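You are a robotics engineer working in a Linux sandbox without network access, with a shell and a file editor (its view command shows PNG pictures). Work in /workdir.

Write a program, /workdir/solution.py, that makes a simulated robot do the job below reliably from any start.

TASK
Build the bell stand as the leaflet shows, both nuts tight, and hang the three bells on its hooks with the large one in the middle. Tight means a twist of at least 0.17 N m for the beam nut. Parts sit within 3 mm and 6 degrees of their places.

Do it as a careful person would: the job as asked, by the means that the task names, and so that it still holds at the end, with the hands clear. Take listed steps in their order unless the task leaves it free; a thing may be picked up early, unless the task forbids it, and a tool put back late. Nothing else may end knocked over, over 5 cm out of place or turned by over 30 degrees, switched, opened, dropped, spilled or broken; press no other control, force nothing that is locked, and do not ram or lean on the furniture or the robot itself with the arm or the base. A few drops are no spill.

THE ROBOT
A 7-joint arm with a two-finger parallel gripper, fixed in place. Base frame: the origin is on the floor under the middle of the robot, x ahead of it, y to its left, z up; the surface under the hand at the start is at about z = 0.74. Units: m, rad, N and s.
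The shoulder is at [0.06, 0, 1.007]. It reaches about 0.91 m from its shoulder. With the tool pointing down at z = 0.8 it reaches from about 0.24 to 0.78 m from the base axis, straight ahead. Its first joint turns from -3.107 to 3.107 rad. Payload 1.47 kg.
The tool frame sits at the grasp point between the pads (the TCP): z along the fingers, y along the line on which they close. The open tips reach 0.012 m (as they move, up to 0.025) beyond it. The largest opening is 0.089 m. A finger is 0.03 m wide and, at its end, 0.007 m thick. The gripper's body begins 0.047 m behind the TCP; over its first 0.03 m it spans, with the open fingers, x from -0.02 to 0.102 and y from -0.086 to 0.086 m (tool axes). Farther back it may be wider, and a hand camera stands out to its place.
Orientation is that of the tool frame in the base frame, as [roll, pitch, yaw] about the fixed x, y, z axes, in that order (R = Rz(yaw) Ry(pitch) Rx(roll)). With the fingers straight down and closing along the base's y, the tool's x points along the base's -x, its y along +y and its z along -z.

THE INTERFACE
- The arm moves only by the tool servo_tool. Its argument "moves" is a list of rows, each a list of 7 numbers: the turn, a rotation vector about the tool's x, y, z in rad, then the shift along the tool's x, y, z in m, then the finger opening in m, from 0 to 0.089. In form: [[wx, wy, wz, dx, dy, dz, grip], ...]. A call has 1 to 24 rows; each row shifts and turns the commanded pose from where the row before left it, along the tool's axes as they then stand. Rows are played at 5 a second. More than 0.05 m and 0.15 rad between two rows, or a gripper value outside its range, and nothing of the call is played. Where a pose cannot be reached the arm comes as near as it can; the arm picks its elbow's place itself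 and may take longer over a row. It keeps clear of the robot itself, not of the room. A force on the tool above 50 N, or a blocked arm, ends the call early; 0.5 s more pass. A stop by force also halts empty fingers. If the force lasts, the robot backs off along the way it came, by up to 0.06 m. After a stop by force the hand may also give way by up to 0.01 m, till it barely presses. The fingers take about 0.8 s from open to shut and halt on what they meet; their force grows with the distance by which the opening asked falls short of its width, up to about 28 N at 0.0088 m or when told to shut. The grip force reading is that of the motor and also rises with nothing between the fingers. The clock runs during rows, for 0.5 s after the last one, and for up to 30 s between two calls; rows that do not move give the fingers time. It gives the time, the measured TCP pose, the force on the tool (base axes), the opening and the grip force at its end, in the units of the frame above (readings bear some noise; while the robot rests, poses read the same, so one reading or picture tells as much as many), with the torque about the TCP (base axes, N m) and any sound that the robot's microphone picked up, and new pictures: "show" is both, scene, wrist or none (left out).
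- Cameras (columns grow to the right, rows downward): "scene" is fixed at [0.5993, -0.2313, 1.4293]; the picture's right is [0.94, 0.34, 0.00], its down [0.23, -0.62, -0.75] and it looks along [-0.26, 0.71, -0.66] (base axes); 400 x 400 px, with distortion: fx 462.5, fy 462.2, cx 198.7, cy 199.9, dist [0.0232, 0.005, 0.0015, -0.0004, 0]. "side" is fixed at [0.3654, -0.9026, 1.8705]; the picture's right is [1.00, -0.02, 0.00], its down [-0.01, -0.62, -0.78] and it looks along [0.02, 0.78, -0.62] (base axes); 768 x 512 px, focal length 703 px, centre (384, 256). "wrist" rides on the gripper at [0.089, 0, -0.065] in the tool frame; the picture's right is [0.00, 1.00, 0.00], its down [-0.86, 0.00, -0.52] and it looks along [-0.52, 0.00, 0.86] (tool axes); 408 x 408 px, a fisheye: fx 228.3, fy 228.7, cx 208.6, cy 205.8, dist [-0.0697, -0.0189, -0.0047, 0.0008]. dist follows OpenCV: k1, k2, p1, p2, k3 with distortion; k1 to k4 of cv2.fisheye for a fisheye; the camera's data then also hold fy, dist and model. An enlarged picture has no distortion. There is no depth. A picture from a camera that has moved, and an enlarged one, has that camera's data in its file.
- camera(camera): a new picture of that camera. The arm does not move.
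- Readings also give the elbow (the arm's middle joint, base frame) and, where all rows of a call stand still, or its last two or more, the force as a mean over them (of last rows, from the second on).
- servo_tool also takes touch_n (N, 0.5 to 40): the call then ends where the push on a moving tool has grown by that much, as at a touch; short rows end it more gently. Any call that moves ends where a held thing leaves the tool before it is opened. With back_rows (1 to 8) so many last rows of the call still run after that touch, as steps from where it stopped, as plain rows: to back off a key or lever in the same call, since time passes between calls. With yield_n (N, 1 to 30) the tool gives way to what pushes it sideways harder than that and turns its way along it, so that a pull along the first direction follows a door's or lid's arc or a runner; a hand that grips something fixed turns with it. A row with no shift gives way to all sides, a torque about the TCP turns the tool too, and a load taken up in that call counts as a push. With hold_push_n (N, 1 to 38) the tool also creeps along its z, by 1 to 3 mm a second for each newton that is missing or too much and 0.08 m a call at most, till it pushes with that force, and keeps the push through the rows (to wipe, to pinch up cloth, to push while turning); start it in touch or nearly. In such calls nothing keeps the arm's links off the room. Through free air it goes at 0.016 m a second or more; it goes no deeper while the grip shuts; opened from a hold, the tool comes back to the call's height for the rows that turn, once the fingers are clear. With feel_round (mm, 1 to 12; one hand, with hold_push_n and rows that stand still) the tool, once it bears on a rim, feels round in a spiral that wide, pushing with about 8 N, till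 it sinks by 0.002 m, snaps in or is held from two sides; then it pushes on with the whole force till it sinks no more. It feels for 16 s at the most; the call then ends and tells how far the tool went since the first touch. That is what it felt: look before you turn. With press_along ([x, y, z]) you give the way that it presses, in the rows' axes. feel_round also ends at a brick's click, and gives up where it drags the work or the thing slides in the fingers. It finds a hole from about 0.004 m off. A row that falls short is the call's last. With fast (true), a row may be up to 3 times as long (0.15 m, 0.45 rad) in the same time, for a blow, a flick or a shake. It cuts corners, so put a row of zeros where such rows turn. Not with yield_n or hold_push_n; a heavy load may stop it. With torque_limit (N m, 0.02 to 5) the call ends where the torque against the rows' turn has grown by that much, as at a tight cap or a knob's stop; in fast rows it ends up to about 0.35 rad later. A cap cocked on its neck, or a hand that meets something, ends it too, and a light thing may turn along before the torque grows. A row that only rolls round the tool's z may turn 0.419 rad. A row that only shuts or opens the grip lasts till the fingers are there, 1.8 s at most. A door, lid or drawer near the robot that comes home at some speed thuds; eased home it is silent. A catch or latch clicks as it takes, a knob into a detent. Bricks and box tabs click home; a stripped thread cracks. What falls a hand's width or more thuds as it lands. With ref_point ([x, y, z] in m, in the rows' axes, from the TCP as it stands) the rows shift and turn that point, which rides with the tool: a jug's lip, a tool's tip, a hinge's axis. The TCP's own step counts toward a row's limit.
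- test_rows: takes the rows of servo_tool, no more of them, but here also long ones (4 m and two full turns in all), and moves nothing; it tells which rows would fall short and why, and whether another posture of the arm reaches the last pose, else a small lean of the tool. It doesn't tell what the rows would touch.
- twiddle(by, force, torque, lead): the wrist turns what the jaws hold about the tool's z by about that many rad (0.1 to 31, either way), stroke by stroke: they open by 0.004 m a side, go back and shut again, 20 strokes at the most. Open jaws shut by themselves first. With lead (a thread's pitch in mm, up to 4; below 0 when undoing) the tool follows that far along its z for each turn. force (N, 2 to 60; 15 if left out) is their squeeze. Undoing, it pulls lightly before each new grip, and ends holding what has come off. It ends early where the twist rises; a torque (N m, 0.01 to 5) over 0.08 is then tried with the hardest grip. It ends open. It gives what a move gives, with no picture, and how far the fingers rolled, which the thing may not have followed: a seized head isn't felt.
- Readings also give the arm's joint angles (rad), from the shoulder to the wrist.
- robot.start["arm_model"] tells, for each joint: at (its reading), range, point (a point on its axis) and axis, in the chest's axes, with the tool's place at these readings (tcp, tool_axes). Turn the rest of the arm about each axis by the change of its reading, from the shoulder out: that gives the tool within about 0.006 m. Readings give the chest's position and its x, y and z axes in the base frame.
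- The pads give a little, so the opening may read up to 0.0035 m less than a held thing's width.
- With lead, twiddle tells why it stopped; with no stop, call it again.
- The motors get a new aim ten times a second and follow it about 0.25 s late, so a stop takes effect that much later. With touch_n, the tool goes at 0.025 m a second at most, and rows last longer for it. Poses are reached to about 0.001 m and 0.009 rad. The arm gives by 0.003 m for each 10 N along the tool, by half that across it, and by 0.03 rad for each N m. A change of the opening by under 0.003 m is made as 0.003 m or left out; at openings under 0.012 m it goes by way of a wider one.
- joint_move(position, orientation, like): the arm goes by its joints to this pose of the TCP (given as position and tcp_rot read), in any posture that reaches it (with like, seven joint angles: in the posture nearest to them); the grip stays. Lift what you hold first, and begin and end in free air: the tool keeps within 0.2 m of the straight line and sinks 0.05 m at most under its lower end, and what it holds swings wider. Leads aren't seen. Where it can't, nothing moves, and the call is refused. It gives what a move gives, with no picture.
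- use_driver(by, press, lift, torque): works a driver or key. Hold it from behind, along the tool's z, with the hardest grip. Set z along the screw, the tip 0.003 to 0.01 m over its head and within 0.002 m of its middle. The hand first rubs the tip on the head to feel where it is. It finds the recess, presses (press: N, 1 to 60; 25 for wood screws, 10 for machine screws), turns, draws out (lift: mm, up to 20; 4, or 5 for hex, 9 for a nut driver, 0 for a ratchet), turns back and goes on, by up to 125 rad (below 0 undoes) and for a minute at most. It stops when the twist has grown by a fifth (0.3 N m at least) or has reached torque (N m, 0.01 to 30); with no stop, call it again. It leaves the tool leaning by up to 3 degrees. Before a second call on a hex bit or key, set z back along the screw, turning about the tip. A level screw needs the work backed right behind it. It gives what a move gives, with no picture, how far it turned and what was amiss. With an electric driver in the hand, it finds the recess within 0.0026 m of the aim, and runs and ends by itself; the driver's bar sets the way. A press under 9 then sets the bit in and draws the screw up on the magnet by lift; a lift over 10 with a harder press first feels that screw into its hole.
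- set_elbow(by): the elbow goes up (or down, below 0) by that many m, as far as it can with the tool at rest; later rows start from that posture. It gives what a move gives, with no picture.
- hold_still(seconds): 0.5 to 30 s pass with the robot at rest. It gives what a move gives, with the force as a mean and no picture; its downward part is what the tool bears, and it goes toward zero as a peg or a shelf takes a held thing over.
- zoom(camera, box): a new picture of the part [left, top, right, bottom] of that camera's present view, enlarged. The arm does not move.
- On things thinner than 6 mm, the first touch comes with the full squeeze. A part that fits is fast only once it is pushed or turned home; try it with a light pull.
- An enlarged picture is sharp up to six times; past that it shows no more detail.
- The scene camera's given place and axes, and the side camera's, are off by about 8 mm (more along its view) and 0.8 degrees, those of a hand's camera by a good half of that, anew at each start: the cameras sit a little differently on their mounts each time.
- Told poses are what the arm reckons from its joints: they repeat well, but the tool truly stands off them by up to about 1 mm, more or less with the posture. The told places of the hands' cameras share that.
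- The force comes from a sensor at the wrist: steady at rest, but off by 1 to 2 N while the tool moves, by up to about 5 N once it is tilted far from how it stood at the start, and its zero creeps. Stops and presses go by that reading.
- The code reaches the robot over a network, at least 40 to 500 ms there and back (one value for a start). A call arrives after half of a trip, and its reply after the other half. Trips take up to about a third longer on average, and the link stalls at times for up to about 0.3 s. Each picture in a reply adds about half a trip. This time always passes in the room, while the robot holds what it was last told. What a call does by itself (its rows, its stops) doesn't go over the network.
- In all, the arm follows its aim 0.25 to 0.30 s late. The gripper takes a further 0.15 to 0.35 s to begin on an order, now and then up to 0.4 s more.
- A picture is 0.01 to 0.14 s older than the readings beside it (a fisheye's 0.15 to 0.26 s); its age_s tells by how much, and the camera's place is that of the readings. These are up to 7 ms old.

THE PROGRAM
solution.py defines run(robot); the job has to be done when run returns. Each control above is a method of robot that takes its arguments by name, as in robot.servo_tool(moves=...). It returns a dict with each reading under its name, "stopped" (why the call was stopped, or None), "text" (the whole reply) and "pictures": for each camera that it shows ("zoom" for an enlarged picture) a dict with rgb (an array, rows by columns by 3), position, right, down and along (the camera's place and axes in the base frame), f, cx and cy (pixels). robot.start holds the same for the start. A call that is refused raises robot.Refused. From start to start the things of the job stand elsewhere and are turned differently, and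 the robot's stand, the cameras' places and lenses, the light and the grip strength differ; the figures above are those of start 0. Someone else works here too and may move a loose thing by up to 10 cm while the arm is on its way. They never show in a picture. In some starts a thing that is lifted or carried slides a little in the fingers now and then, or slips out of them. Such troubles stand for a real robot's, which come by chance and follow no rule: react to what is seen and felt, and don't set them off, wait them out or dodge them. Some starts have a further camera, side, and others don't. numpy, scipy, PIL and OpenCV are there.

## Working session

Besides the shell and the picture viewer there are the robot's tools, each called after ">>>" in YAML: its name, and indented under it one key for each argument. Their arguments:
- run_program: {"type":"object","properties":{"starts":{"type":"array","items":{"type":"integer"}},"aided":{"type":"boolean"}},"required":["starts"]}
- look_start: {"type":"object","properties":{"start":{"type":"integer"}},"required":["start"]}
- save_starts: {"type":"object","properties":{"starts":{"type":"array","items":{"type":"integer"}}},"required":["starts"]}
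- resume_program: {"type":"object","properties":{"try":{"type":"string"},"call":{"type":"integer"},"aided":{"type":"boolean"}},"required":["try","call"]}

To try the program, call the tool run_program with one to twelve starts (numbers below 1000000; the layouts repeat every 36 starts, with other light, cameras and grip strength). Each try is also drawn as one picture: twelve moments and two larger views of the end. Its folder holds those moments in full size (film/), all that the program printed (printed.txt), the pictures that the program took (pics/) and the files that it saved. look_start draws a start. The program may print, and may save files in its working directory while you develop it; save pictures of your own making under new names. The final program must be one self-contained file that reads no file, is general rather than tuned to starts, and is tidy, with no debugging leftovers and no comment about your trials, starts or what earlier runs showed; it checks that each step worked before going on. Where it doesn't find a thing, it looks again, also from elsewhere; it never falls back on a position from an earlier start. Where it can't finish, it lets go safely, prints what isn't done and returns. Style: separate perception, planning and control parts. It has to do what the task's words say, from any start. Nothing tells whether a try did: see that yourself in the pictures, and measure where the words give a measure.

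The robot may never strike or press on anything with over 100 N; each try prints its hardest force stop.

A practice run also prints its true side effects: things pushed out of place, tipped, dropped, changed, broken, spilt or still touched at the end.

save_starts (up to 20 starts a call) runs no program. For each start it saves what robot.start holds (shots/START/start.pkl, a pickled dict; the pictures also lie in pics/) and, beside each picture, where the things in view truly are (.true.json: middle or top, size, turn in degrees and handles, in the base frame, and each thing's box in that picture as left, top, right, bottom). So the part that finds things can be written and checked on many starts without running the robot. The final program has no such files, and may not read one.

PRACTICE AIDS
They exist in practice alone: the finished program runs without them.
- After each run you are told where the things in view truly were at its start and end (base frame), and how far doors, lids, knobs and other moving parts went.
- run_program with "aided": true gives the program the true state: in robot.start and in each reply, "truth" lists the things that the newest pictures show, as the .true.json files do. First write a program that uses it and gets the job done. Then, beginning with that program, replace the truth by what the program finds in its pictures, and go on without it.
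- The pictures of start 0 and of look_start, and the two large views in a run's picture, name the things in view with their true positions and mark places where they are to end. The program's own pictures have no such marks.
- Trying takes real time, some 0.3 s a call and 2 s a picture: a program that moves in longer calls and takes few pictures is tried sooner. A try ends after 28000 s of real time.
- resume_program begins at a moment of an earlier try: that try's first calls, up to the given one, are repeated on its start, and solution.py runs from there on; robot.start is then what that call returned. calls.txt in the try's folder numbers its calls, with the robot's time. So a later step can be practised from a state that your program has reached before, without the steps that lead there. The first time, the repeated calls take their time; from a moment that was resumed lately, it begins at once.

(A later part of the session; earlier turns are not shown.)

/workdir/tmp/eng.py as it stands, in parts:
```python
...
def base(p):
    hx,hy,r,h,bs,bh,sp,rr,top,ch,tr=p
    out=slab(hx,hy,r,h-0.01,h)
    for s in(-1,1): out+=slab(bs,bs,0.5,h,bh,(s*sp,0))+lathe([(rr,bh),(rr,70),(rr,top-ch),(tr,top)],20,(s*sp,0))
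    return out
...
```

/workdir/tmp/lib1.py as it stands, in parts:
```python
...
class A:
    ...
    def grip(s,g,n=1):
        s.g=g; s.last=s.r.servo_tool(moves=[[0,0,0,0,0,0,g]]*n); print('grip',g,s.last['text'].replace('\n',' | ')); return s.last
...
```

View /workdir/tmp/a.png

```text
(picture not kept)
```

```bash
cd /workdir; ls . src tools tmp
python3 - <<'EOF'
import pickle,numpy as np
L=pickle.load(open('/workdir/runs/008_start15/log.pkl','rb'))
from scipy.spatial.transform import Rotation as Rot
for l in L:
    p,R=l['tool']; c=l['pic']; C=np.column_stack([c['right'],c['down'],c['along']])
    print((R.T@(c['position']-p)).round(4),(R.T@C).round(4).tolist())
for s in (0,3,9):
    st=pickle.load(open(f'/workdir/shots/{s}/start.pkl','rb')); c=st['pictures']['wrist']; m=st['arm_model']; R=np.array(m['tool_axes']).T; C=np.column_stack([c['right'],c['down'],c['along']])
    print((R.T@(c['position']-np.array(st['position']))).round(4),(R.T@C).round(4).tolist(),c['cx'],c['cy'],c['dist'])
EOF
```

```text
.:
pics
runs
shots
solution.py
src
start0
tmp
tools

src:

tmp:
X.pkl
a.png
b.png
eng.py
fitshape.py
kin0.py
lib0.py
lib1.py
t.py

tools:
mont.py
summ.py
[ 0.086   0.0008 -0.0661] [[-0.001, -0.8573, -0.5149], [0.9999, -0.0016, 0.0004], [-0.0011, -0.515, 0.8573]]
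[ 0.0863  0.0002 -0.0657] [[-0.0011, -0.8573, -0.5147], [1.0, -0.0013, 0.0001], [-0.0007, -0.5147, 0.8573]]
[ 0.0858 -0.0004 -0.0647] [[-0.0003, -0.8569, -0.5155], [1.0, -0.0008, 0.0008], [-0.0011, -0.5156, 0.8569]]
[ 0.0861 -0.0004 -0.0656] [[-0.002, -0.8565, -0.5162], [1.0, -0.0015, -0.0016], [0.0006, -0.5162, 0.8564]]
[ 0.0885  0.0005 -0.0642] [[0.0004, -0.8557, -0.5174], [1.0, 0.0001, 0.0005], [-0.0004, -0.5174, 0.8557]] 208.6 205.8 [-0.0697 -0.0189 -0.0047  0.0008]
[ 0.0862 -0.0001 -0.0655] [[-0.0004, -0.8557, -0.5175], [1.0, -0.0001, -0.0006], [0.0005, -0.5175, 0.8557]] 208.6 205.8 [-0.0697 -0.0189 -0.0047  0.0008]
[ 0.0866  0.0002 -0.0656] [[0.0004, -0.8558, -0.5173], [1.0, -0.0002, 0.0011], [-0.0011, -0.5173, 0.8558]] 208.6 205.8 [-0.0697 -0.0189 -0.0047  0.0008]
```

```bash
cd /workdir; cat > src/10_head.py <<'EOF'
"""Build the brass bell stand and hang its three bells.

The program has five parts:
  models      the shapes of the parts, the leaflet and the hand
  perception  finds the parts in the hand camera's pictures and calibrates that camera
  planning    chooses grasps, places and paths that are in reach and clear
  control     moves the arm and the fingers
  job         the leaflet's steps, each checked before the next one begins

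Poses are 4 x 4 matrices in the base frame. Units are m, rad and N unless marked as mm.
"""
import itertools
from collections import namedtuple

import cv2
import numpy as np
from scipy.optimize import least_squares
from scipy.spatial import ConvexHull, cKDTree
from scipy.spatial.transform import Rotation

MM = 1e-3
DEG = np.pi / 180
X, Y, Z = np.eye(3)


class Trouble(Exception):
    """A step did not work out; it may be tried again."""


def frame(rotation=None, origin=(0, 0, 0)):
    pose = np.eye(4)
    if rotation is not None:
        pose[:3, :3] = rotation
    pose[:3, 3] = origin
    return pose


def shift(offset):
    return frame(None, offset)


def spin(rotvec, about=(0, 0, 0)):
    """The turn by a rotation vector about a point."""
    rotation = Rotation.from_rotvec(rotvec).as_matrix()
    return frame(rotation, about - rotation @ about)


def inverse(pose):
    return frame(pose[:3, :3].T, -pose[:3, :3].T @ pose[:3, 3])


def apply(pose, points):
    return np.asarray(points) @ pose[:3, :3].T + pose[:3, 3]


def unit(vector):
    return vector / np.linalg.norm(vector)


def heading(angle):
    return np.array([np.cos(angle), np.sin(angle), 0.0])


def azimuth(vector):
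    return np.arctan2(vector[1], vector[0])


def angle_between(a, b):
    return np.arctan2(np.linalg.norm(np.cross(a, b)), a @ b)


def turn_between(a, b):
    """The rotation vector, in base axes, that turns pose a's axes into pose b's."""
    return Rotation.from_matrix(b[:3, :3] @ a[:3, :3].T).as_rotvec()


def blend(a, b, share):
    """The pose so far along the straight way from a to b."""
    origin = a[:3, 3]
    return shift(share * (b[:3, 3] - origin)) @ spin(share * turn_between(a, b), origin) @ a


def hand_pose(point, bearing, lean=0.0):
    """The tool at a point, fingers down, its x on a bearing, the fingers then leant toward that."""
    ahead = heading(bearing)
    return frame(np.column_stack([ahead, np.cross(-Z, ahead), -Z]), point) @ spin(lean * Y)
EOF
cat > src/20_models.py <<'EOF'
# ======================================================================================
# Models
# ======================================================================================

ROD_OFFSET, ROD_TOP, PLATE_TOP, BLOCK_TOP = 95 * MM, 146 * MM, 12 * MM, 22 * MM
PILLAR_HEIGHT, BEAM_HEIGHT = 104 * MM, 10 * MM
HOOK_SPACING = 55 * MM
RING_RADIUS, WIRE_RADIUS = 10.9 * MM, 2 * MM
RING_HEIGHT = {"small bell": 47.3 * MM, "large bell": 57.9 * MM}
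BELLS = tuple(RING_HEIGHT)
KIT = {"base": 1, "pillar": 2, "beam": 1, "nut": 2, "small bell": 2, "large bell": 1}


def lathe(profile, x=0.0, sides=32):
    """Convex slices of a turned part with a (radius, height) profile."""
    a = np.linspace(0, 2 * np.pi, sides, endpoint=False)
    rings = [np.column_stack([x + r * np.cos(a), r * np.sin(a), np.full(sides, z)])
             for r, z in profile]
    return [np.vstack(pair) for pair in zip(rings, rings[1:])]


def slab(half_x, half_y, corner, bottom, top, x=0.0):
    """A flat bar with rounded corners."""
    a = np.linspace(0, np.pi / 2, 6)
    arc = np.column_stack([half_x - corner * (1 - np.cos(a)), half_y - corner * (1 - np.sin(a))])
    rim = np.vstack([arc * signs for signs in itertools.product((1, -1), repeat=2)]) + (x, 0)
    return [np.vstack([np.column_stack([rim, np.full(len(rim), z)]) for z in (bottom, top)])]


def wire(path, side, closed=False):
    """Round wire along a path that lies square to the direction side."""
    path = np.array(path, float)
    along = np.roll(path, -1, 0) - np.roll(path, 1, 0) if closed else np.gradient(path, axis=0)
    a = np.linspace(0, 2 * np.pi, 14, endpoint=False)[:, None]
    rings = [p + WIRE_RADIUS / MM * (np.cos(a) * side + np.sin(a) * np.cross(unit(d), side))
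             for p, d in zip(path, along)]
    return [np.vstack(pair) for pair in zip(rings, rings[1:] + (rings[:1] if closed else []))]


def ball(centre, radius, count=60):
    k = np.arange(count) + 0.5
    z, a = 1 - 2 * k / count, k * np.pi * (3 - 5 ** 0.5)
    r = np.sqrt(1 - z * z)
    return [centre + radius * np.column_stack([r * np.cos(a), r * np.sin(a), z])]


def crest(outline):
    """A piece of the beam's crest with an (x, z) outline."""
    return [np.array([(x, y, z) for x, z in outline for y in (-2.1, 2.1)])]


def base_pieces():
    """Of the plate only the top is modelled: its dark sides do not show against the table."""
    pieces = slab(118, 39, 10, PLATE_TOP / MM - 0.2, PLATE_TOP / MM)
    pieces += lathe([(28, 12), (28, 13.5), (4, 20)])
    for x in (-ROD_OFFSET / MM, ROD_OFFSET / MM):
        pieces += slab(14, 14, 0.5, PLATE_TOP / MM, BLOCK_TOP / MM, x)
        pieces += lathe([(2.9, z) for z in np.linspace(22, 144.5, 5)] + [(1.8, 146)], x, 16)
    return pieces


def beam_pieces():
    pieces = [piece for x in (-73, 0, 73) for piece in slab(37, 8.9, 6.2, 0, 9.7, x)]
    pieces += slab(80, 8.9, 0.1, 0, 9.7) + crest([(-7.2, 34.3), (7.2, 34.3), (0, 43.9)])
    a = np.linspace(0, np.pi, 13)
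    for x, z, r in [(0, 21, 15), (22, 12.9, 11), (38, 12.5, 8.3), (49.7, 11.5, 6.7)]:
        for centre in {x, -x}:
            arc = list(zip(centre + r * np.cos(a), z + r * np.sin(a)))
            pieces += crest(arc + [(centre - r, 9.7), (centre + r, 9.7)])
    hook = [(-9, 6.5), (-23.2, 2.9), (-31, 2.8), (-35.7, 5.7), (-38.5, 7.9)]
    for x in (-HOOK_SPACING / MM, 0, HOOK_SPACING / MM):
        pieces += wire([(x, y, z) for y, z in hook], X) + ball(np.array([x, *hook[-1]]), 2.7)
    return pieces


def bell_pieces(profile, kind):
    a = np.linspace(0, 2 * np.pi, 24, endpoint=False)
    ring = RING_RADIUS * np.column_stack([np.cos(a), 0 * a, np.sin(a)]) + RING_HEIGHT[kind] * Z
    return lathe(profile) + wire(ring / MM, Y, closed=True)


def surface_points(pieces, spacing=3.5 * MM):
    """Evenly spread points on a set of convex pieces."""
    points = []
    for piece in pieces:
        triangles = piece[ConvexHull(piece).simplices]
        steps = np.ceil(np.linalg.norm(np.ptp(triangles, axis=1), axis=1) / spacing).astype(int)
        for n in np.unique(steps):
            mix = np.array([(i, j, n - i - j) for i in range(n + 1) for j in range(n + 1 - i)]) / n
            points.append((mix @ triangles[steps == n]).reshape(-1, 3))
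    points = np.vstack(points)
    outermost_first = points[np.argsort(-np.linalg.norm(points - points.mean(0), axis=1))]
    cells = np.round(outermost_first / spacing).astype(int)
    return outermost_first[np.unique(cells, axis=0, return_index=True)[1]]


class Shape:
    """A part as a union of convex pieces (in mm), with z up when it stands.

    rests lists the ways it can lie on a table: (tip angle about y, roll about its own z
    before that, the turn about the vertical after which it looks the same, search step).
    """

    def __init__(self, pieces, rests):
        pieces = [piece * MM for piece in pieces]
        self.vertices = np.vstack(pieces)
        ends = np.cumsum([0] + [len(piece) for piece in pieces])
        self.spans = list(zip(ends, ends[1:]))
        self.points = surface_points(pieces)
        self.centre = (self.vertices.min(0) + self.vertices.max(0)) / 2
        self.radius = np.linalg.norm(self.vertices - self.centre, axis=1).max()
        self.rests = []
        for tip, roll, period, step in rests:
            pose = spin(tip * DEG * Y) @ spin(roll * DEG * Z)
            drop = apply(pose, self.vertices)[:, 2].min() if tip else 0.0
            pose = shift(-apply(pose, self.centre) * (1, 1, 0) - drop * Z) @ pose
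            self.rests += [spin(a * DEG * Z) @ pose for a in range(0, period, step)]


BELL_RESTS = [(0, 0, 180, 15), (106, 90, 360, 15), (102, 45, 360, 15), (102, -45, 360, 15),
              (99, 0, 360, 15)]
SHAPES = {
    "base": Shape(base_pieces(), [(0, 0, 180, 4)]),
    "beam": Shape(beam_pieces(), [(0, 0, 360, 4)]),
    "pillar": Shape(lathe([(13.5, 0), (13.5, 5), (9, 9), (9.5, 11), (6.8, 15), (10.4, 24),
                           (10.4, 54), (6.7, 84.5), (8.9, 90), (6.4, 93.3), (9.5, 99.6),
                           (9.5, 104)]), [(0, 0, 1, 1), (92.3, 0, 360, 8)]),
    "nut": Shape(lathe([(9, 0), (9, 3), (12.5, 5.3), (12.3, 17), (8.9, 20.4), (4.3, 23.9),
                        (4.8, 28.3), (0.5, 34)]), [(0, 0, 1, 1), (92, 0, 360, 12)]),
    "small bell": Shape(bell_pieces([(20, 0), (20, 3), (16, 6.5), (13.2, 26.3), (11.6, 31),
                                     (10.3, 32.8), (5, 35.5)], "small bell"), BELL_RESTS),
    "large bell": Shape(bell_pieces([(26, 0), (26, 3), (21.3, 8.5), (17.2, 34.1), (14.9, 41),
                                     (13, 43.2), (6, 46.1)], "large bell"), BELL_RESTS),
}


class Part:
    """One thing of the kit. It is loose on the table, or has a seat on the base."""

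    def __init__(self, kind, pose):
        self.kind, self.shape, self.pose = kind, SHAPES[kind], pose
        self.seat = None

    @property
    def centre(self):
        return apply(self.pose, self.shape.centre)

    @property
    def upright(self):
        return self.pose[2, 2] > np.cos(20 * DEG)


class Solid:
    """A convex body, as the planes of its faces."""

    def __init__(self, corners):
        planes = np.unique(ConvexHull(corners).equations.round(6), axis=0)
        self.normals, self.offsets = planes[:, :3], planes[:, 3]

    def distance(self, points):
        """A lower bound of each point's distance from the body."""
        return (points @ self.normals.T + self.offsets).max(-1)

    def hides(self, eye, points):
        """Whether the body is in the line of sight from the eye to each point."""
        start, rate = self.normals @ eye + self.offsets, (points - eye) @ self.normals.T
        with np.errstate(divide="ignore", invalid="ignore"):
            crossing = -start / rate
        enter = np.where(rate < 0, crossing, 0).max(1).clip(0)
        leave = np.where(rate >= 0, crossing, 1).min(1).clip(None, 1)
        return enter < leave


LEAFLET_WIDTH, LEAFLET_DEPTH, LEAFLET_HEIGHT, LEAFLET_LEAN = 0.42, 0.193, 0.265, 0.14


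def leaflet_solid(pose, margin=0.0):
    """The propped-up leaflet. Its frame is at the middle of its front edge, x toward the back."""
    side = [(-margin, 0), (LEAFLET_LEAN - margin, LEAFLET_HEIGHT + margin),
            (LEAFLET_DEPTH + margin, LEAFLET_HEIGHT + margin), (LEAFLET_DEPTH + margin, 0)]
    half = LEAFLET_WIDTH / 2 + margin
    return Solid(apply(pose, [(x, y, z) for x, z in side for y in (-half, half)]))


OPEN = 0.089


def fingertip(opening):
    """How far the fingers reach beyond the TCP; their links swing as they close."""
    return np.sqrt(0.055 ** 2 - (0.0355 - (OPEN - opening) / 2) ** 2) - 0.030


def hand_boxes(opening):
    """Boxes round the hand in the tool frame, as (box, low or high corner, axis)."""
    tip, y = fingertip(opening) / MM, opening / 2 / MM
    finger = [[(-15, y, tip - 37), (15, y + 7, tip)],
              [(-15, y + 2, tip - 37), (15, y + 12.5, tip - 10)],
              [(-16, y + 3, tip - 50), (16, y + 22, tip - 32)],
              [(-16, y + 3, tip - 68), (16, y + 36, tip - 46)],
              [(-8, 30, -88), (8, min(y + 50, 87), tip - 55)]]
    other = [[(x0, -y1, z0), (x1, -y0, z1)] for (x0, y0, z0), (x1, y1, z1) in finger]
    body = [[(-25, -52, -85), (25, 52, -47)], [(-38, -52, -155), (38, 52, -85)],
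            [(-56, -18, -120), (-30, 18, -68)]]
    camera = [[(30, -7, -125), (75, 7, -80)], [(64, -18, -98), (112, 18, -50)]]
    return np.array(finger + other + body + camera) * MM


def box_corners(boxes):
    return np.stack([boxes[:, pick, (0, 1, 2)] for pick in itertools.product((0, 1), repeat=3)], 1)
EOF
cat > src/30_perception.py <<'EOF'
# ======================================================================================
# Perception
# ======================================================================================

WIDE_FOCAL, WIDE_SIZE, WIDE_CENTRE = 228.0, (640, 480), np.array([320.0, 280.0])

Match = namedtuple("Match", "view points pixels normals weights offsets backed")
Prior = namedtuple("Prior", "pose sigmas axes pivot")


def picture_pose(picture):
    axes = np.column_stack([picture["right"], picture["down"], picture["along"]])
    return frame(Rotation.from_matrix(axes).as_matrix(), picture["position"])


class HandCamera:
    """The fisheye on the hand: its told mount and what calibration adds to that."""

    def __init__(self, start):
        self.lens = start["pictures"]["wrist"]
        axes = Rotation.from_matrix(np.array(start["arm_model"]["tool_axes"]).T).as_matrix()
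        self.told_mount = inverse(frame(axes, start["position"])) @ picture_pose(self.lens)
        self.error = np.zeros(7)  # shift, turn and relative focal length
        self.tint = None
        grid = np.stack(np.meshgrid(*map(np.arange, WIDE_SIZE)), -1)
        self.wide_map = self.raw_pixels((grid - WIDE_CENTRE) / WIDE_FOCAL).astype(np.float32)
        size = np.array(self.lens["rgb"].shape[1::-1])
        self.wide_valid = (((self.wide_map > 2) & (self.wide_map < size - 3)).all(-1)
                           & (np.linalg.norm(self.wide_map - size / 2, axis=-1) < 0.51 * size[0]))

    @property
    def mount(self):
        return self.told_mount @ shift(self.error[:3]) @ spin(self.error[3:6])

    def raw_pixels(self, slopes):
        """Where lines of sight (x / z, y / z) fall in the fisheye's own picture."""
        lens = self.lens
        radius = np.linalg.norm(slopes, axis=-1, keepdims=True) + 1e-9
        theta = np.arctan(radius)
        bent = theta * (1 + sum(k * theta ** (2 * i + 2) for i, k in enumerate(lens["dist"])))
        return slopes / radius * bent * (lens["f"], lens["fy"]) + (lens["cx"] - .5, lens["cy"] - .5)

    def zoom_box(self, tool, points):
        """The box of the fisheye's picture that holds the points, or None if they are outside."""
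        local = apply(inverse(tool @ self.mount), points)
        local = local[local[:, 2] > 0.45 * np.linalg.norm(local, axis=1)]
        if not len(local):
            return None
        pixels = self.raw_pixels(local[:, :2] / local[:, 2:])
        middle, half = (pixels.min(0) + pixels.max(0)) / 2, np.ptp(pixels, axis=0) / 2
        half = np.maximum(half + 4, 28)
        size = self.lens["rgb"].shape[1::-1]
        low, high = np.clip(middle - half, 8, size), np.clip(middle + half, 0, np.array(size) - 8)
        return [int(v) for v in (*low, *high)] if (high - low > 15).all() else None


class View:
    """One picture of the hand camera, without distortion, with a map of how brassy it is."""

    def __init__(self, picture, camera, opening):
        self.camera, self.opening = camera, opening
        self.tool = picture_pose(picture) @ inverse(camera.told_mount)
        rgb = np.asarray(picture["rgb"], np.float32)
        if picture.get("model") == "fisheye":
            rgb = cv2.remap(rgb, camera.wide_map, None, cv2.INTER_LINEAR)
            self.told_focal, self.centre, valid = WIDE_FOCAL, WIDE_CENTRE, camera.wide_valid
        else:
            rgb = cv2.GaussianBlur(rgb, (0, 0), 0.8)
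            self.told_focal = picture["f"]
            self.centre = np.array([picture["cx"], picture["cy"]]) - 0.5
            valid = np.ones(rgb.shape[:2], bool)
        self.size, self.valid = np.array(rgb.shape[1::-1]), valid
        self.free = valid & ~self.cover(self.behind_hand, 3 * MM)
        light = rgb.mean(2)
        usable = self.free if self.free.mean() > 0.05 else valid
        self.light = light / max(np.percentile(light[usable], 30), 10)
        yellow = (rgb[..., 1] - rgb[..., 2]) / (rgb[..., 1] + rgb[..., 2] + 20)
        self.tint = np.median(yellow[usable & (self.light < 1.1)])
        self.yellow = yellow - (self.tint if camera.tint is None else camera.tint)
        brass = np.maximum(np.clip((self.yellow - 0.03) / 0.08, 0, 1),
                           0.8 * np.clip((self.light - 1.8) / 0.6, 0, 1))
        self.image = np.dstack([rgb, brass]).astype(np.float32)

    @property
    def pose(self):
        return self.tool @ self.camera.mount

    @property
    def focal(self):
        return self.told_focal * (1 + self.camera.error[6])

    def project(self, points):
        """Pixels and depths of points."""
        local = apply(inverse(self.pose), points)
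        depth = local[..., 2]
        return self.focal * local[..., :2] / np.maximum(depth, 5 * MM)[..., None] + self.centre, depth

    def rays(self, pixels):
        slopes = (np.asarray(pixels) - self.centre) / self.focal
        return np.concatenate([slopes, np.ones_like(slopes[..., :1])], -1) @ self.pose[:3, :3].T

    def hit(self, pixel, height):
        """Where a pixel's line of sight meets a level plane, 3 m away at most."""
        eye, ray = self.pose[:3, 3], self.rays(pixel)
        return eye + ray * min((height - eye[2]) / min(ray[2], -1e-3), 3)

    def sample(self, image, pixels, outside=0):
        """An image's values at the nearest pixels."""
        cells = np.round(pixels).astype(int)
        inside = ((cells >= 0) & (cells < self.size)).all(-1)
        cells = np.clip(cells, 0, self.size - 1)
        return np.where(inside, image[cells[..., 1], cells[..., 0]], outside)

    def behind_hand(self, points, margin=0.0):
        """Whether the fingers or the palm hide each point."""
        eye = self.camera.mount[:3, 3]
        way = apply(inverse(self.tool), points) - eye
        way[np.abs(way) < 1e-9] = 1e-9
        boxes = hand_boxes(self.opening)[:-2] + margin * np.array([[-1], [1]])
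        crossing = (boxes - eye) / way[:, None, None]
        enter, leave = crossing.min(2).max(2), crossing.max(2).min(2)
        return ((enter < leave) & (enter < 1) & (leave > 0)).any(1)

    def cover(self, hides, *args):
        """The mask of the pixels where hides(points) holds for points far away."""
        grid = np.stack(np.meshgrid(*(np.arange(2, n + 2, 5) for n in self.size)), -1)
        hidden = hides(self.pose[:3, 3] + 2 * self.rays(grid.reshape(-1, 2)), *args)
        hidden = hidden.reshape(grid.shape[:2]).astype(np.float32)
        return cv2.resize(hidden, tuple(int(n) for n in self.size)) > 0.2


def paint(canvas, pixels, spans, values=None):
    """Fill the convex pieces of a projected shape."""
    fixed = np.round(np.clip(pixels, -4000, 4000) * 16).astype(np.int32)
    for k, (a, b) in enumerate(spans):
        value = 1 if values is None else float(values[k])
        cv2.fillConvexPoly(canvas, cv2.convexHull(fixed[a:b]), value, shift=4)
    return canvas


class Scenery:
    """What else shows in a view: the depth of other parts, the hand and the leaflet."""

    def __init__(self, view, parts, leaflet=None):
        self.view, self.leaflet = view, leaflet
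        self.depth = np.full(view.size[::-1], 9.0, np.float32)
        for part in parts:
            pixels, depth = view.project(apply(part.pose, part.shape.vertices))
            if depth.min() < 0.02 or (pixels.max(0) < 0).any() or (pixels.min(0) > view.size).any():
                continue
            pieces = sorted(((depth[a:b].mean(), (a, b)) for a, b in part.shape.spans), reverse=True)
            depths, spans = zip(*pieces)
            self.depth = np.minimum(self.depth, paint(np.full_like(self.depth, 9), pixels, spans, depths))
        self.depth = cv2.erode(self.depth, np.ones((5, 5)))

    def test(self, points):
        """For each point, whether it is in sight, and whether it has brass behind it."""
        view = self.view
        pixels, depth = view.project(points)
        other = view.sample(self.depth, pixels, 9)
        seen = view.sample(view.valid, pixels, False) & (depth > 0.02) & (other > depth + 0.02)
        seen &= ((pixels > 3) & (pixels < view.size - 4)).all(1) & ~view.behind_hand(points, 0.7 * MM)
        if self.leaflet is not None:
            seen &= ~self.leaflet.hides(view.pose[:3, 3], points)
        return seen, other < 8


def outline(view, shape, pose):
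    """Points on a shape's outline in a view: in its own frame, as pixels, and their normals."""
    pixels, depth = view.project(apply(pose, shape.vertices))
    low = np.maximum(pixels.min(0), 0) - 4
    extent = np.minimum(pixels.max(0), view.size) + 4 - low
    if (extent < 9).any() or depth.min() < 0.01:
        return np.zeros((0, 3)), np.zeros((0, 2)), np.zeros((0, 2))
    mask = paint(np.zeros((2 * extent[::-1] + 1).astype(int), np.uint8), 2 * (pixels - low), shape.spans)
    spacing = np.clip(extent.max() / 70, 1.5, 4)
    starts, ends, shares = [], [], []
    for a, b in shape.spans:
        hull = a + cv2.convexHull(pixels[a:b].astype(np.float32), returnPoints=False)[:, 0]
        after = np.roll(hull, -1)
        lengths = np.linalg.norm(pixels[after] - pixels[hull], axis=1)
        run = np.concatenate([[0], np.cumsum(lengths)])
        at = np.arange(spacing / 2, run[-1], spacing)
        k = np.searchsorted(run, at) - 1
        starts.append(hull[k])
        ends.append(after[k])
        shares.append((at - run[k]) / lengths[k])
    i, j, share = map(np.concatenate, (starts, ends, shares))
    along = pixels[j] - pixels[i]
    spots = pixels[i] + share[:, None] * along
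    normals = along[:, ::-1] * (1, -1) / np.linalg.norm(along, axis=1, keepdims=True)
    keep = ((spots > 0) & (spots < view.size - 1)).all(1)
    for out in (0.9, 2.5):
        cells = np.clip(np.round(2 * (spots + out * normals - low)), 0, np.array(mask.shape[::-1]) - 1)
        keep &= mask[cells[:, 1].astype(int), cells[:, 0].astype(int)] == 0
    share = share * depth[i] / (share * depth[i] + (1 - share) * depth[j])
    points = shape.vertices[i] + share[:, None] * (shape.vertices[j] - shape.vertices[i])
    return points[keep], spots[keep], normals[keep]


def match_edges(scenery, shape, pose, reach):
    """Look for the brass edge within reach pixels of each visible outline point."""
    view = scenery.view
    points, pixels, normals = outline(view, shape, pose)
    seen, backed = scenery.test(apply(pose, points))
    points, pixels, normals, backed = points[seen], pixels[seen], normals[seen], backed[seen]
    if not len(points):
        return Match(view, points, pixels, normals, np.zeros(0), np.zeros(0), backed)
    steps = np.arange(-np.ceil(reach) - 3, np.ceil(reach) + 3.01, 0.5)
    probes = (pixels[:, None] + steps[:, None] * normals[:, None]).astype(np.float32)
    values = cv2.remap(view.image, probes, None, cv2.INTER_LINEAR, borderMode=cv2.BORDER_REPLICATE)
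    change = values[:, 8:-4, :3] - values[:, 4:-8, :3]
    contrast = np.sqrt((change ** 2).mean(2) + 4 * (change[..., 1] - change[..., 2]) ** 2)
    leaving = np.clip(values[:, :-12, 3] - values[:, 12:, 3], 0, 1)
    leaving[backed] = np.maximum(leaving[backed], 0.3)
    peak = np.zeros(contrast.shape, bool)
    peak[:, 1:-1] = (contrast[:, 1:-1] >= contrast[:, :-2]) & (contrast[:, 1:-1] > contrast[:, 2:])
    strength = peak * contrast / (contrast + 15) * (0.05 + leaving)
    steps = steps[6:-6]
    best = (strength * np.exp(-0.5 * (steps / (0.7 * reach)) ** 2)).argmax(1).clip(1, len(steps) - 2)
    rows = np.arange(len(best))
    before, at, after = (contrast[rows, best + k] for k in (-1, 0, 1))
    bend = np.minimum(before - 2 * at + after, -1e-6)
    offsets = steps[best] + 0.5 * np.clip(0.5 * (before - after) / bend, -1, 1)
    return Match(view, points, pixels + offsets[:, None] * normals, normals,
                 strength[rows, best], offsets, backed)


def displaced(prior, change):
    """The prior's pose, shifted and turned about its pivot along its axes."""
    return shift(prior.axes @ change[:3]) @ spin(prior.axes @ change[3:], prior.pivot) @ prior.pose


def resting_prior(shape, pose, slide=15 * MM, height=0.5 * MM):
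    """A part on a level surface slides and turns freely; one on its side also rolls."""
    centre = apply(pose, shape.centre)
    if pose[2, 2] > 0.9:
        return Prior(pose, np.array([slide, slide, height, 0.002, 0.002, 0.3]), np.eye(3), centre)
    along = unit(pose[:3, 2] * (1, 1, 0))
    axes = np.column_stack([along, np.cross(Z, along), Z])
    return Prior(pose, np.array([slide, slide, height + 0.5 * MM, 0.2, 0.04, 0.3]), axes, centre)


def held_prior(pose, tool, slide=5 * MM, swing=0.15):
    """A held part stays between the pads, but can slide along them and swing about the grip."""
    return Prior(pose, np.array([slide, 0.4 * MM, slide, 0.02, swing, 0.03]), tool[:3, :3],
                 apply(tool, 0.01 * Z))


def fit_pose(sceneries, shape, prior, search):
    """Fit a shape's outline to the edges in some views, from up to search metres off.

    Returns the pose and the last edge matches.
    """
    change, pose = np.zeros(6), prior.pose
    scales = [s.view.focal / max(s.view.project(apply(pose, shape.centre))[1], 0.05) for s in sceneries]
    for stage in (1, 0.7, 0.5, 0.3, 0.2, 0.1, 0, 0):
        reaches = [np.clip(stage * search * scale, 3, 45) for scale in scales]
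        matches = [match_edges(s, shape, pose, reach) for s, reach in zip(sceneries, reaches)]
        for _ in range(3):
            normal, pull = np.diag(prior.sigmas ** -2.0), change * prior.sigmas ** -2.0
            for match, reach in zip(matches, reaches):
                view, points = match.view, apply(pose, match.points)
                pixels, depth = view.project(points)
                miss = ((pixels - match.pixels) * match.normals).sum(1)
                slope = np.column_stack([view.focal * match.normals,
                                         -((pixels - view.centre) * match.normals).sum(1)])
                slope = slope / depth[:, None] @ view.pose[:3, :3].T
                lever = points - prior.pivot - prior.axes @ change[:3]
                jacobian = np.hstack([slope @ prior.axes, np.cross(lever, slope) @ prior.axes])
                spread = reach / 3
                weights = 0.3 * match.weights / (spread ** 2 + miss ** 2)
                normal += jacobian.T @ (jacobian * weights[:, None])
                pull += jacobian.T @ (weights * miss)
            change = change - np.linalg.solve(normal, pull)
            pose = displaced(prior, change)
    return pose, matches


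def support(matches):
    """The share of an outline that has an edge where it should, and how many points tell so."""
    agree = total = 0.0
    for match in matches:
        trust = np.where(match.backed, 0.3, 1.0)
        tolerance = max(1.3, match.view.focal / 500)
        agree += trust @ ((np.abs(match.offsets) < tolerance) & (match.weights > 0.08))
        total += trust.sum()
    return agree / max(total, 1.0), total


def brass_share(scenery, shape, pose):
    """How much of a shape is in sight, and how much of that looks like brass."""
    points = apply(pose, shape.points)
    seen = scenery.test(points)[0]
    if not seen.any():
        return 0.0, 0.0
    view = scenery.view
    brass = cv2.dilate(view.image[..., 3], np.ones((3, 3)))
    return seen.mean(), (view.sample(brass, view.project(points[seen])[0]) > 0.35).mean()


def open_ground(scenery):
    """The mask of the pixels that show neither the hand, the leaflet nor a known part."""
    view = scenery.view
    ground = view.free & (scenery.depth > 8)
    if scenery.leaflet is not None:
        ground &= ~view.cover(lambda points: scenery.leaflet.hides(view.pose[:3, 3], points))
    return ground


def brass_patches(scenery, table):
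    """Brass on the dark table that no known part explains, as (point, radius), largest first."""
    view = scenery.view
    ground = open_ground(scenery) & (cv2.erode(scenery.depth, np.ones((5, 5))) > 8)
    yellow = cv2.morphologyEx(((view.yellow > 0.085) & ground).astype(np.uint8),
                              cv2.MORPH_CLOSE, np.ones((5, 5)))
    count, labels, stats, centres = cv2.connectedComponentsWithStats(yellow)
    patches = []
    for k in range(1, count):
        point = view.hit(centres[k], table + 0.02)
        metres = view.project(point)[1] / view.focal
        area = stats[k, cv2.CC_STAT_AREA] * metres ** 2
        if area < 150 * MM ** 2 or np.linalg.norm(point[:2]) > 1.05 or metres > 2.3 * MM:
            continue
        patch = (labels == k).astype(np.uint8)
        rim = (cv2.dilate(patch, np.ones((9, 9))) > cv2.dilate(patch, np.ones((5, 5)))) & ground
        if rim.any() and (view.light[rim] < 1.6).mean() > 0.5:
            radius = np.linalg.norm(np.argwhere(patch)[:, ::-1] - centres[k], axis=1).max() * metres
            if radius < 0.25 and view.light[patch > 0].max() > 1.8:
                patches.append((area, point, radius))
    return [patch[1:] for patch in sorted(patches, key=lambda patch: -patch[0])]


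def guess_poses(scenery, point, kinds, table, each=3):
    """For each kind, the resting poses whose silhouettes best cover the brass round a point."""
    view = scenery.view
    pixel, depth = view.project(point)
    scale = min(1.0, depth / view.focal / (0.9 * MM))
    ground = open_ground(scenery).astype(np.float32)
    brass = view.image[..., 3] * ground * np.where(view.yellow > 0.03, 1, view.light > 2.6)
    ground, brass = (cv2.resize(image.astype(np.float32), None, fx=scale, fy=scale,
                                interpolation=cv2.INTER_AREA) for image in (ground, brass))
    count, labels = cv2.connectedComponents((cv2.dilate(brass, np.ones((3, 3))) > 0.5).astype(np.uint8))
    if count < 2:
        return []
    cells = np.argwhere(labels)
    nearness = np.exp(-((cells[:, ::-1] - pixel * scale) ** 2).sum(1) / (2 * 15 ** 2))
    brass = brass * (labels == np.bincount(labels[labels > 0], nearness + 1e-9).argmax())
    area, pad = brass.sum(), 40
    ground, brass = (np.pad(image, pad) for image in (ground, brass))
    guesses = []
    for kind in kinds:
        shape, scored = SHAPES[kind], []
        for rest in shape.rests:
            height = apply(rest, shape.points.mean(0))
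            middle = view.hit(pixel, table + height[2])
            pose = shift(middle - height) @ rest
            pixels = view.project(apply(pose, shape.vertices))[0] * scale
            low = pixels.min(0) - 1
            size = (pixels.max(0) + 2 - low).astype(int)[::-1]
            if (size >= brass.shape).any():
                continue
            mask = paint(np.zeros(size, np.float32), pixels - low, shape.spans)
            if not 0.15 * area < mask.sum() < 2.5 * area:
                continue
            covered, visible = (cv2.matchTemplate(image, mask, cv2.TM_CCORR) for image in (brass, ground))
            overlap = covered / (area + 2 * (visible - covered) + 0.3 * (mask.sum() - visible))
            _, score, _, corner = cv2.minMaxLoc(overlap)
            moved = view.hit(pixel + (np.array(corner) - pad - low) / scale, middle[2])
            scored.append((score, shift(moved - middle) @ pose))
        chosen = []
        for score, pose in sorted(scored, key=lambda entry: -entry[0]):
            if len(chosen) < each and all(np.linalg.norm(turn_between(pose, other)) > 28 * DEG
                                          for _, _, other in chosen):
                chosen.append((score, kind, pose))
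        guesses += chosen
    return sorted(guesses, key=lambda guess: -guess[0])


def identify(scenery, point, kinds, table, height_error):
    """The part that best explains the brass round a point, or None."""
    guesses = guess_poses(scenery, point, kinds, table)
    best, best_merit = None, 0.0
    for overlap, kind, pose in guesses[:8]:
        if overlap < 0.55 * guesses[0][0]:
            break
        shape = SHAPES[kind]
        prior = resting_prior(shape, pose, height=height_error)
        pose, matches = fit_pose([scenery], shape, prior, 4 * MM)
        agreement, count = support(matches)
        visible, brassy = brass_share(scenery, shape, pose)
        merit = agreement ** 2 * overlap
        if agreement > 0.6 and count > 25 and visible > 0.55 and brassy > 0.85 and merit > best_merit:
            best, best_merit = Part(kind, pose), merit
    return best


def calibrate(camera, sightings, table):
    """Fit the camera's mount, the table's height and the parts' poses to all sightings.

    A sighting is (part, edge match). Returns the table's height; the rest is set in place.
    """
    parts = list(dict.fromkeys(part for part, _ in sightings))
    priors = [resting_prior(part.shape, shift((table - lowest(part)) * Z) @ part.pose, 0.03, 0.3 * MM)
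              for part in parts]
    sigmas = np.concatenate([[8 * MM] * 3, [0.01] * 3, [0.003], [2 * MM]] + [p.sigmas for p in priors])

    def settle(scaled):
        values = scaled * sigmas
        camera.error = values[:7]
        for part, prior, change in zip(parts, priors, values[8:].reshape(-1, 6)):
            part.pose = shift(values[7] * Z) @ displaced(prior, change)
        return table + values[7]

    def misses(scaled):
        settle(scaled)
        rows = [scaled]
        for part, match in sightings:
            pixels, depth = match.view.project(apply(part.pose, match.points))
            miss = ((pixels - match.pixels) * match.normals).sum(1) * depth / match.view.focal
            weights = match.weights / (1 + match.offsets ** 2)
            rows.append(miss / (0.15 * MM) * np.sqrt(6 * weights / max(weights.sum(), 20)))
        return np.concatenate(rows)

    return settle(least_squares(misses, np.zeros(len(sigmas)), method="lm").x)


def lowest(part):
    """The height at which a part rests."""
    return part.pose[2, 3] if part.upright else apply(part.pose, part.shape.vertices)[:, 2].min()


def find_leaflet(views, table):
    """The leaflet's pose, from its bright front edge on the dark table, or None."""
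    cell, half = 4 * MM, 275
    axis = (np.arange(2 * half + 1) - half) * cell
    ground = np.dstack([*np.meshgrid(axis, axis), np.full((len(axis),) * 2, table)])
    total, seen = np.zeros(ground.shape[:2], np.float32), np.zeros(ground.shape[:2], np.float32)
    for view in views:
        pixels, depth = view.project(ground)
        weight = view.sample(view.free, pixels, False) * (depth > 0.1) / np.maximum(
            np.linalg.norm(ground - view.pose[:3, 3], axis=-1), 0.1) ** 6
        total += weight * np.clip(view.sample(view.light, pixels) - 1.4, 0, 1)
        seen += weight
    white = np.where(seen > 0, total / np.maximum(seen, 1e-6), 0.5).astype(np.float32)
    width = int(round(LEAFLET_WIDTH / cell))
    end = width // 2
    best = (0.35, None)
    for bearing in np.arange(-180, 180, 1.0):
        turning = cv2.getRotationMatrix2D((half, half), bearing, 1)
        turned = cv2.warpAffine(white, turning, white.shape, borderValue=0.5)[:, half:]
        strip, spot = cv2.blur(turned, (3, width - 4)), cv2.blur(turned, (3, 5))
        behind, corner = np.roll(strip, -2, 1), np.roll(spot, -3, 1)
        edges = [behind - np.roll(strip, 2, 1)]
        edges += [np.roll(corner, side * (end - 3), 0) - np.roll(corner, side * (end + 3), 0)
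                  for side in (-1, 1)]
        _, score, _, (x, y) = cv2.minMaxLoc(0.6 * np.minimum.reduce(edges) + 0.4 * edges[0])
        if score > best[0]:
            best = (score, spin(bearing * DEG * Z) @ shift([x * cell, (y - half) * cell, table]))
    return best[1]
EOF
cat > tools/load.py <<'EOF'
import glob, pickle, sys, os, time, json
for f in sorted(glob.glob('/workdir/src/[1-8]*.py')): exec(compile(open(f).read(),f,'exec'))
np.set_printoptions(suppress=True,linewidth=200,precision=4)
def overlay(view,parts,colour=(0,255,0),im=None):
    if im is None: im=view.image[...,2::-1].clip(0,255).astype(np.uint8).copy()
    for p in parts:
        for u in outline(view,p.shape,p.pose)[1]: im[int(u[1]+.5),int(u[0]+.5)]=colour
    return im
def sheet(ims,cols,path='/workdir/tmp/a.png',size=None):
    if size: ims=[cv2.resize(i,(size,int(size*i.shape[0]/i.shape[1])),interpolation=cv2.INTER_AREA) for i in ims]
    h=max(i.shape[0] for i in ims); w=max(i.shape[1] for i in ims)
    ims=[np.pad(i,((0,h-i.shape[0]),(0,w-i.shape[1]),(0,0))) for i in ims]; ims+=[ims[0]*0]*(-len(ims)%cols)
    cv2.imwrite(path,np.vstack([np.hstack(ims[i:i+cols]) for i in range(0,len(ims),cols)]))
EOF
cat > tmp/t.py <<'EOF'
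import time; t=time.time()
exec(open('tools/load.py').read()); print('load',time.time()-t,{k:(len(s.points),len(s.rests)) for k,s in SHAPES.items()})
ims=[]
for s in (1,5,11,12,15):
    st=pickle.load(open(f'shots/{s}/start.pkl','rb')); cam=HandCamera(st); L=pickle.load(open(f'runs/008_start{s}/log.pkl','rb'))
    t=time.time(); views=[View(l['pic'],cam,0.089) for l in L]; t1=time.time()
    T=find_leaflet(views,0.74); tr=[x for l in L for x in l['truth'] if 'leaflet' in x['name']]
    print(s,[round(float(v.tint),3) for v in views],apply(T,[0.0965,0,0]),np.degrees(azimuth(T[:3,0]))-90,tr[0]['centre'] if tr else None,tr[0]['yaw'] if tr else None,round(t1-t,2),round(time.time()-t1,2))
    for v in views[:3]:
        sc=Scenery(v,[]); t=time.time(); P=brass_patches(sc,0.74); parts=[]
        im=overlay(v,[]); im[~v.free]//=2
        for p,r in P:
            cv2.circle(im,tuple(int(x) for x in v.project(p)[0]),int(r*v.focal/v.project(p)[1])+3,(255,0,255))
        side=[(0,0),(LEAFLET_LEAN,LEAFLET_HEIGHT)]
        c=apply(T,[(0,-.21,0),(0,.21,0),(LEAFLET_LEAN,.21,LEAFLET_HEIGHT),(LEAFLET_LEAN,-.21,LEAFLET_HEIGHT)]); u,d=v.project(c)
        if d.min()>0.05: cv2.polylines(im,[u.astype(np.int32)],True,(0,0,255))
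        ims.append(im)
sheet(ims,4,size=480)
EOF
python3 tmp/t.py
```

```text
load 0.5527064800262451 {'base': (2659, 45), 'beam': (1696, 90), 'pillar': (861, 46), 'nut': (301, 31), 'small bell': (717, 108), 'large bell': (1180, 108)}
1 [0.009, 0.004, 0.001, 0.001] [0.6425 0.1088 0.74  ] -91.0 [0.649, 0.108, 0.873] -91.0 0.19 0.54
5 [0.028, 0.027, 0.026, 0.03] [0.5576 0.5689 0.74  ] -44.99999999999999 [0.554, 0.568, 0.873] -45.0 0.17 0.56
11 [0.028, 0.029, 0.028, 0.033] [0.5748 0.6356 0.74  ] -44.0 [0.57, 0.628, 0.873] -45.0 0.16 0.52
12 [0.003, -0.002, -0.003, -0.005] [0.7445 0.116  0.74  ] -90.0 [0.744, 0.11, 0.873] -90.0 0.16 0.51
15 [0.041, 0.041, 0.039, 0.045] [0.4529 0.5321 0.74  ] -44.99999999999999 [0.454, 0.529, 0.873] -45.0 0.16 0.54
```

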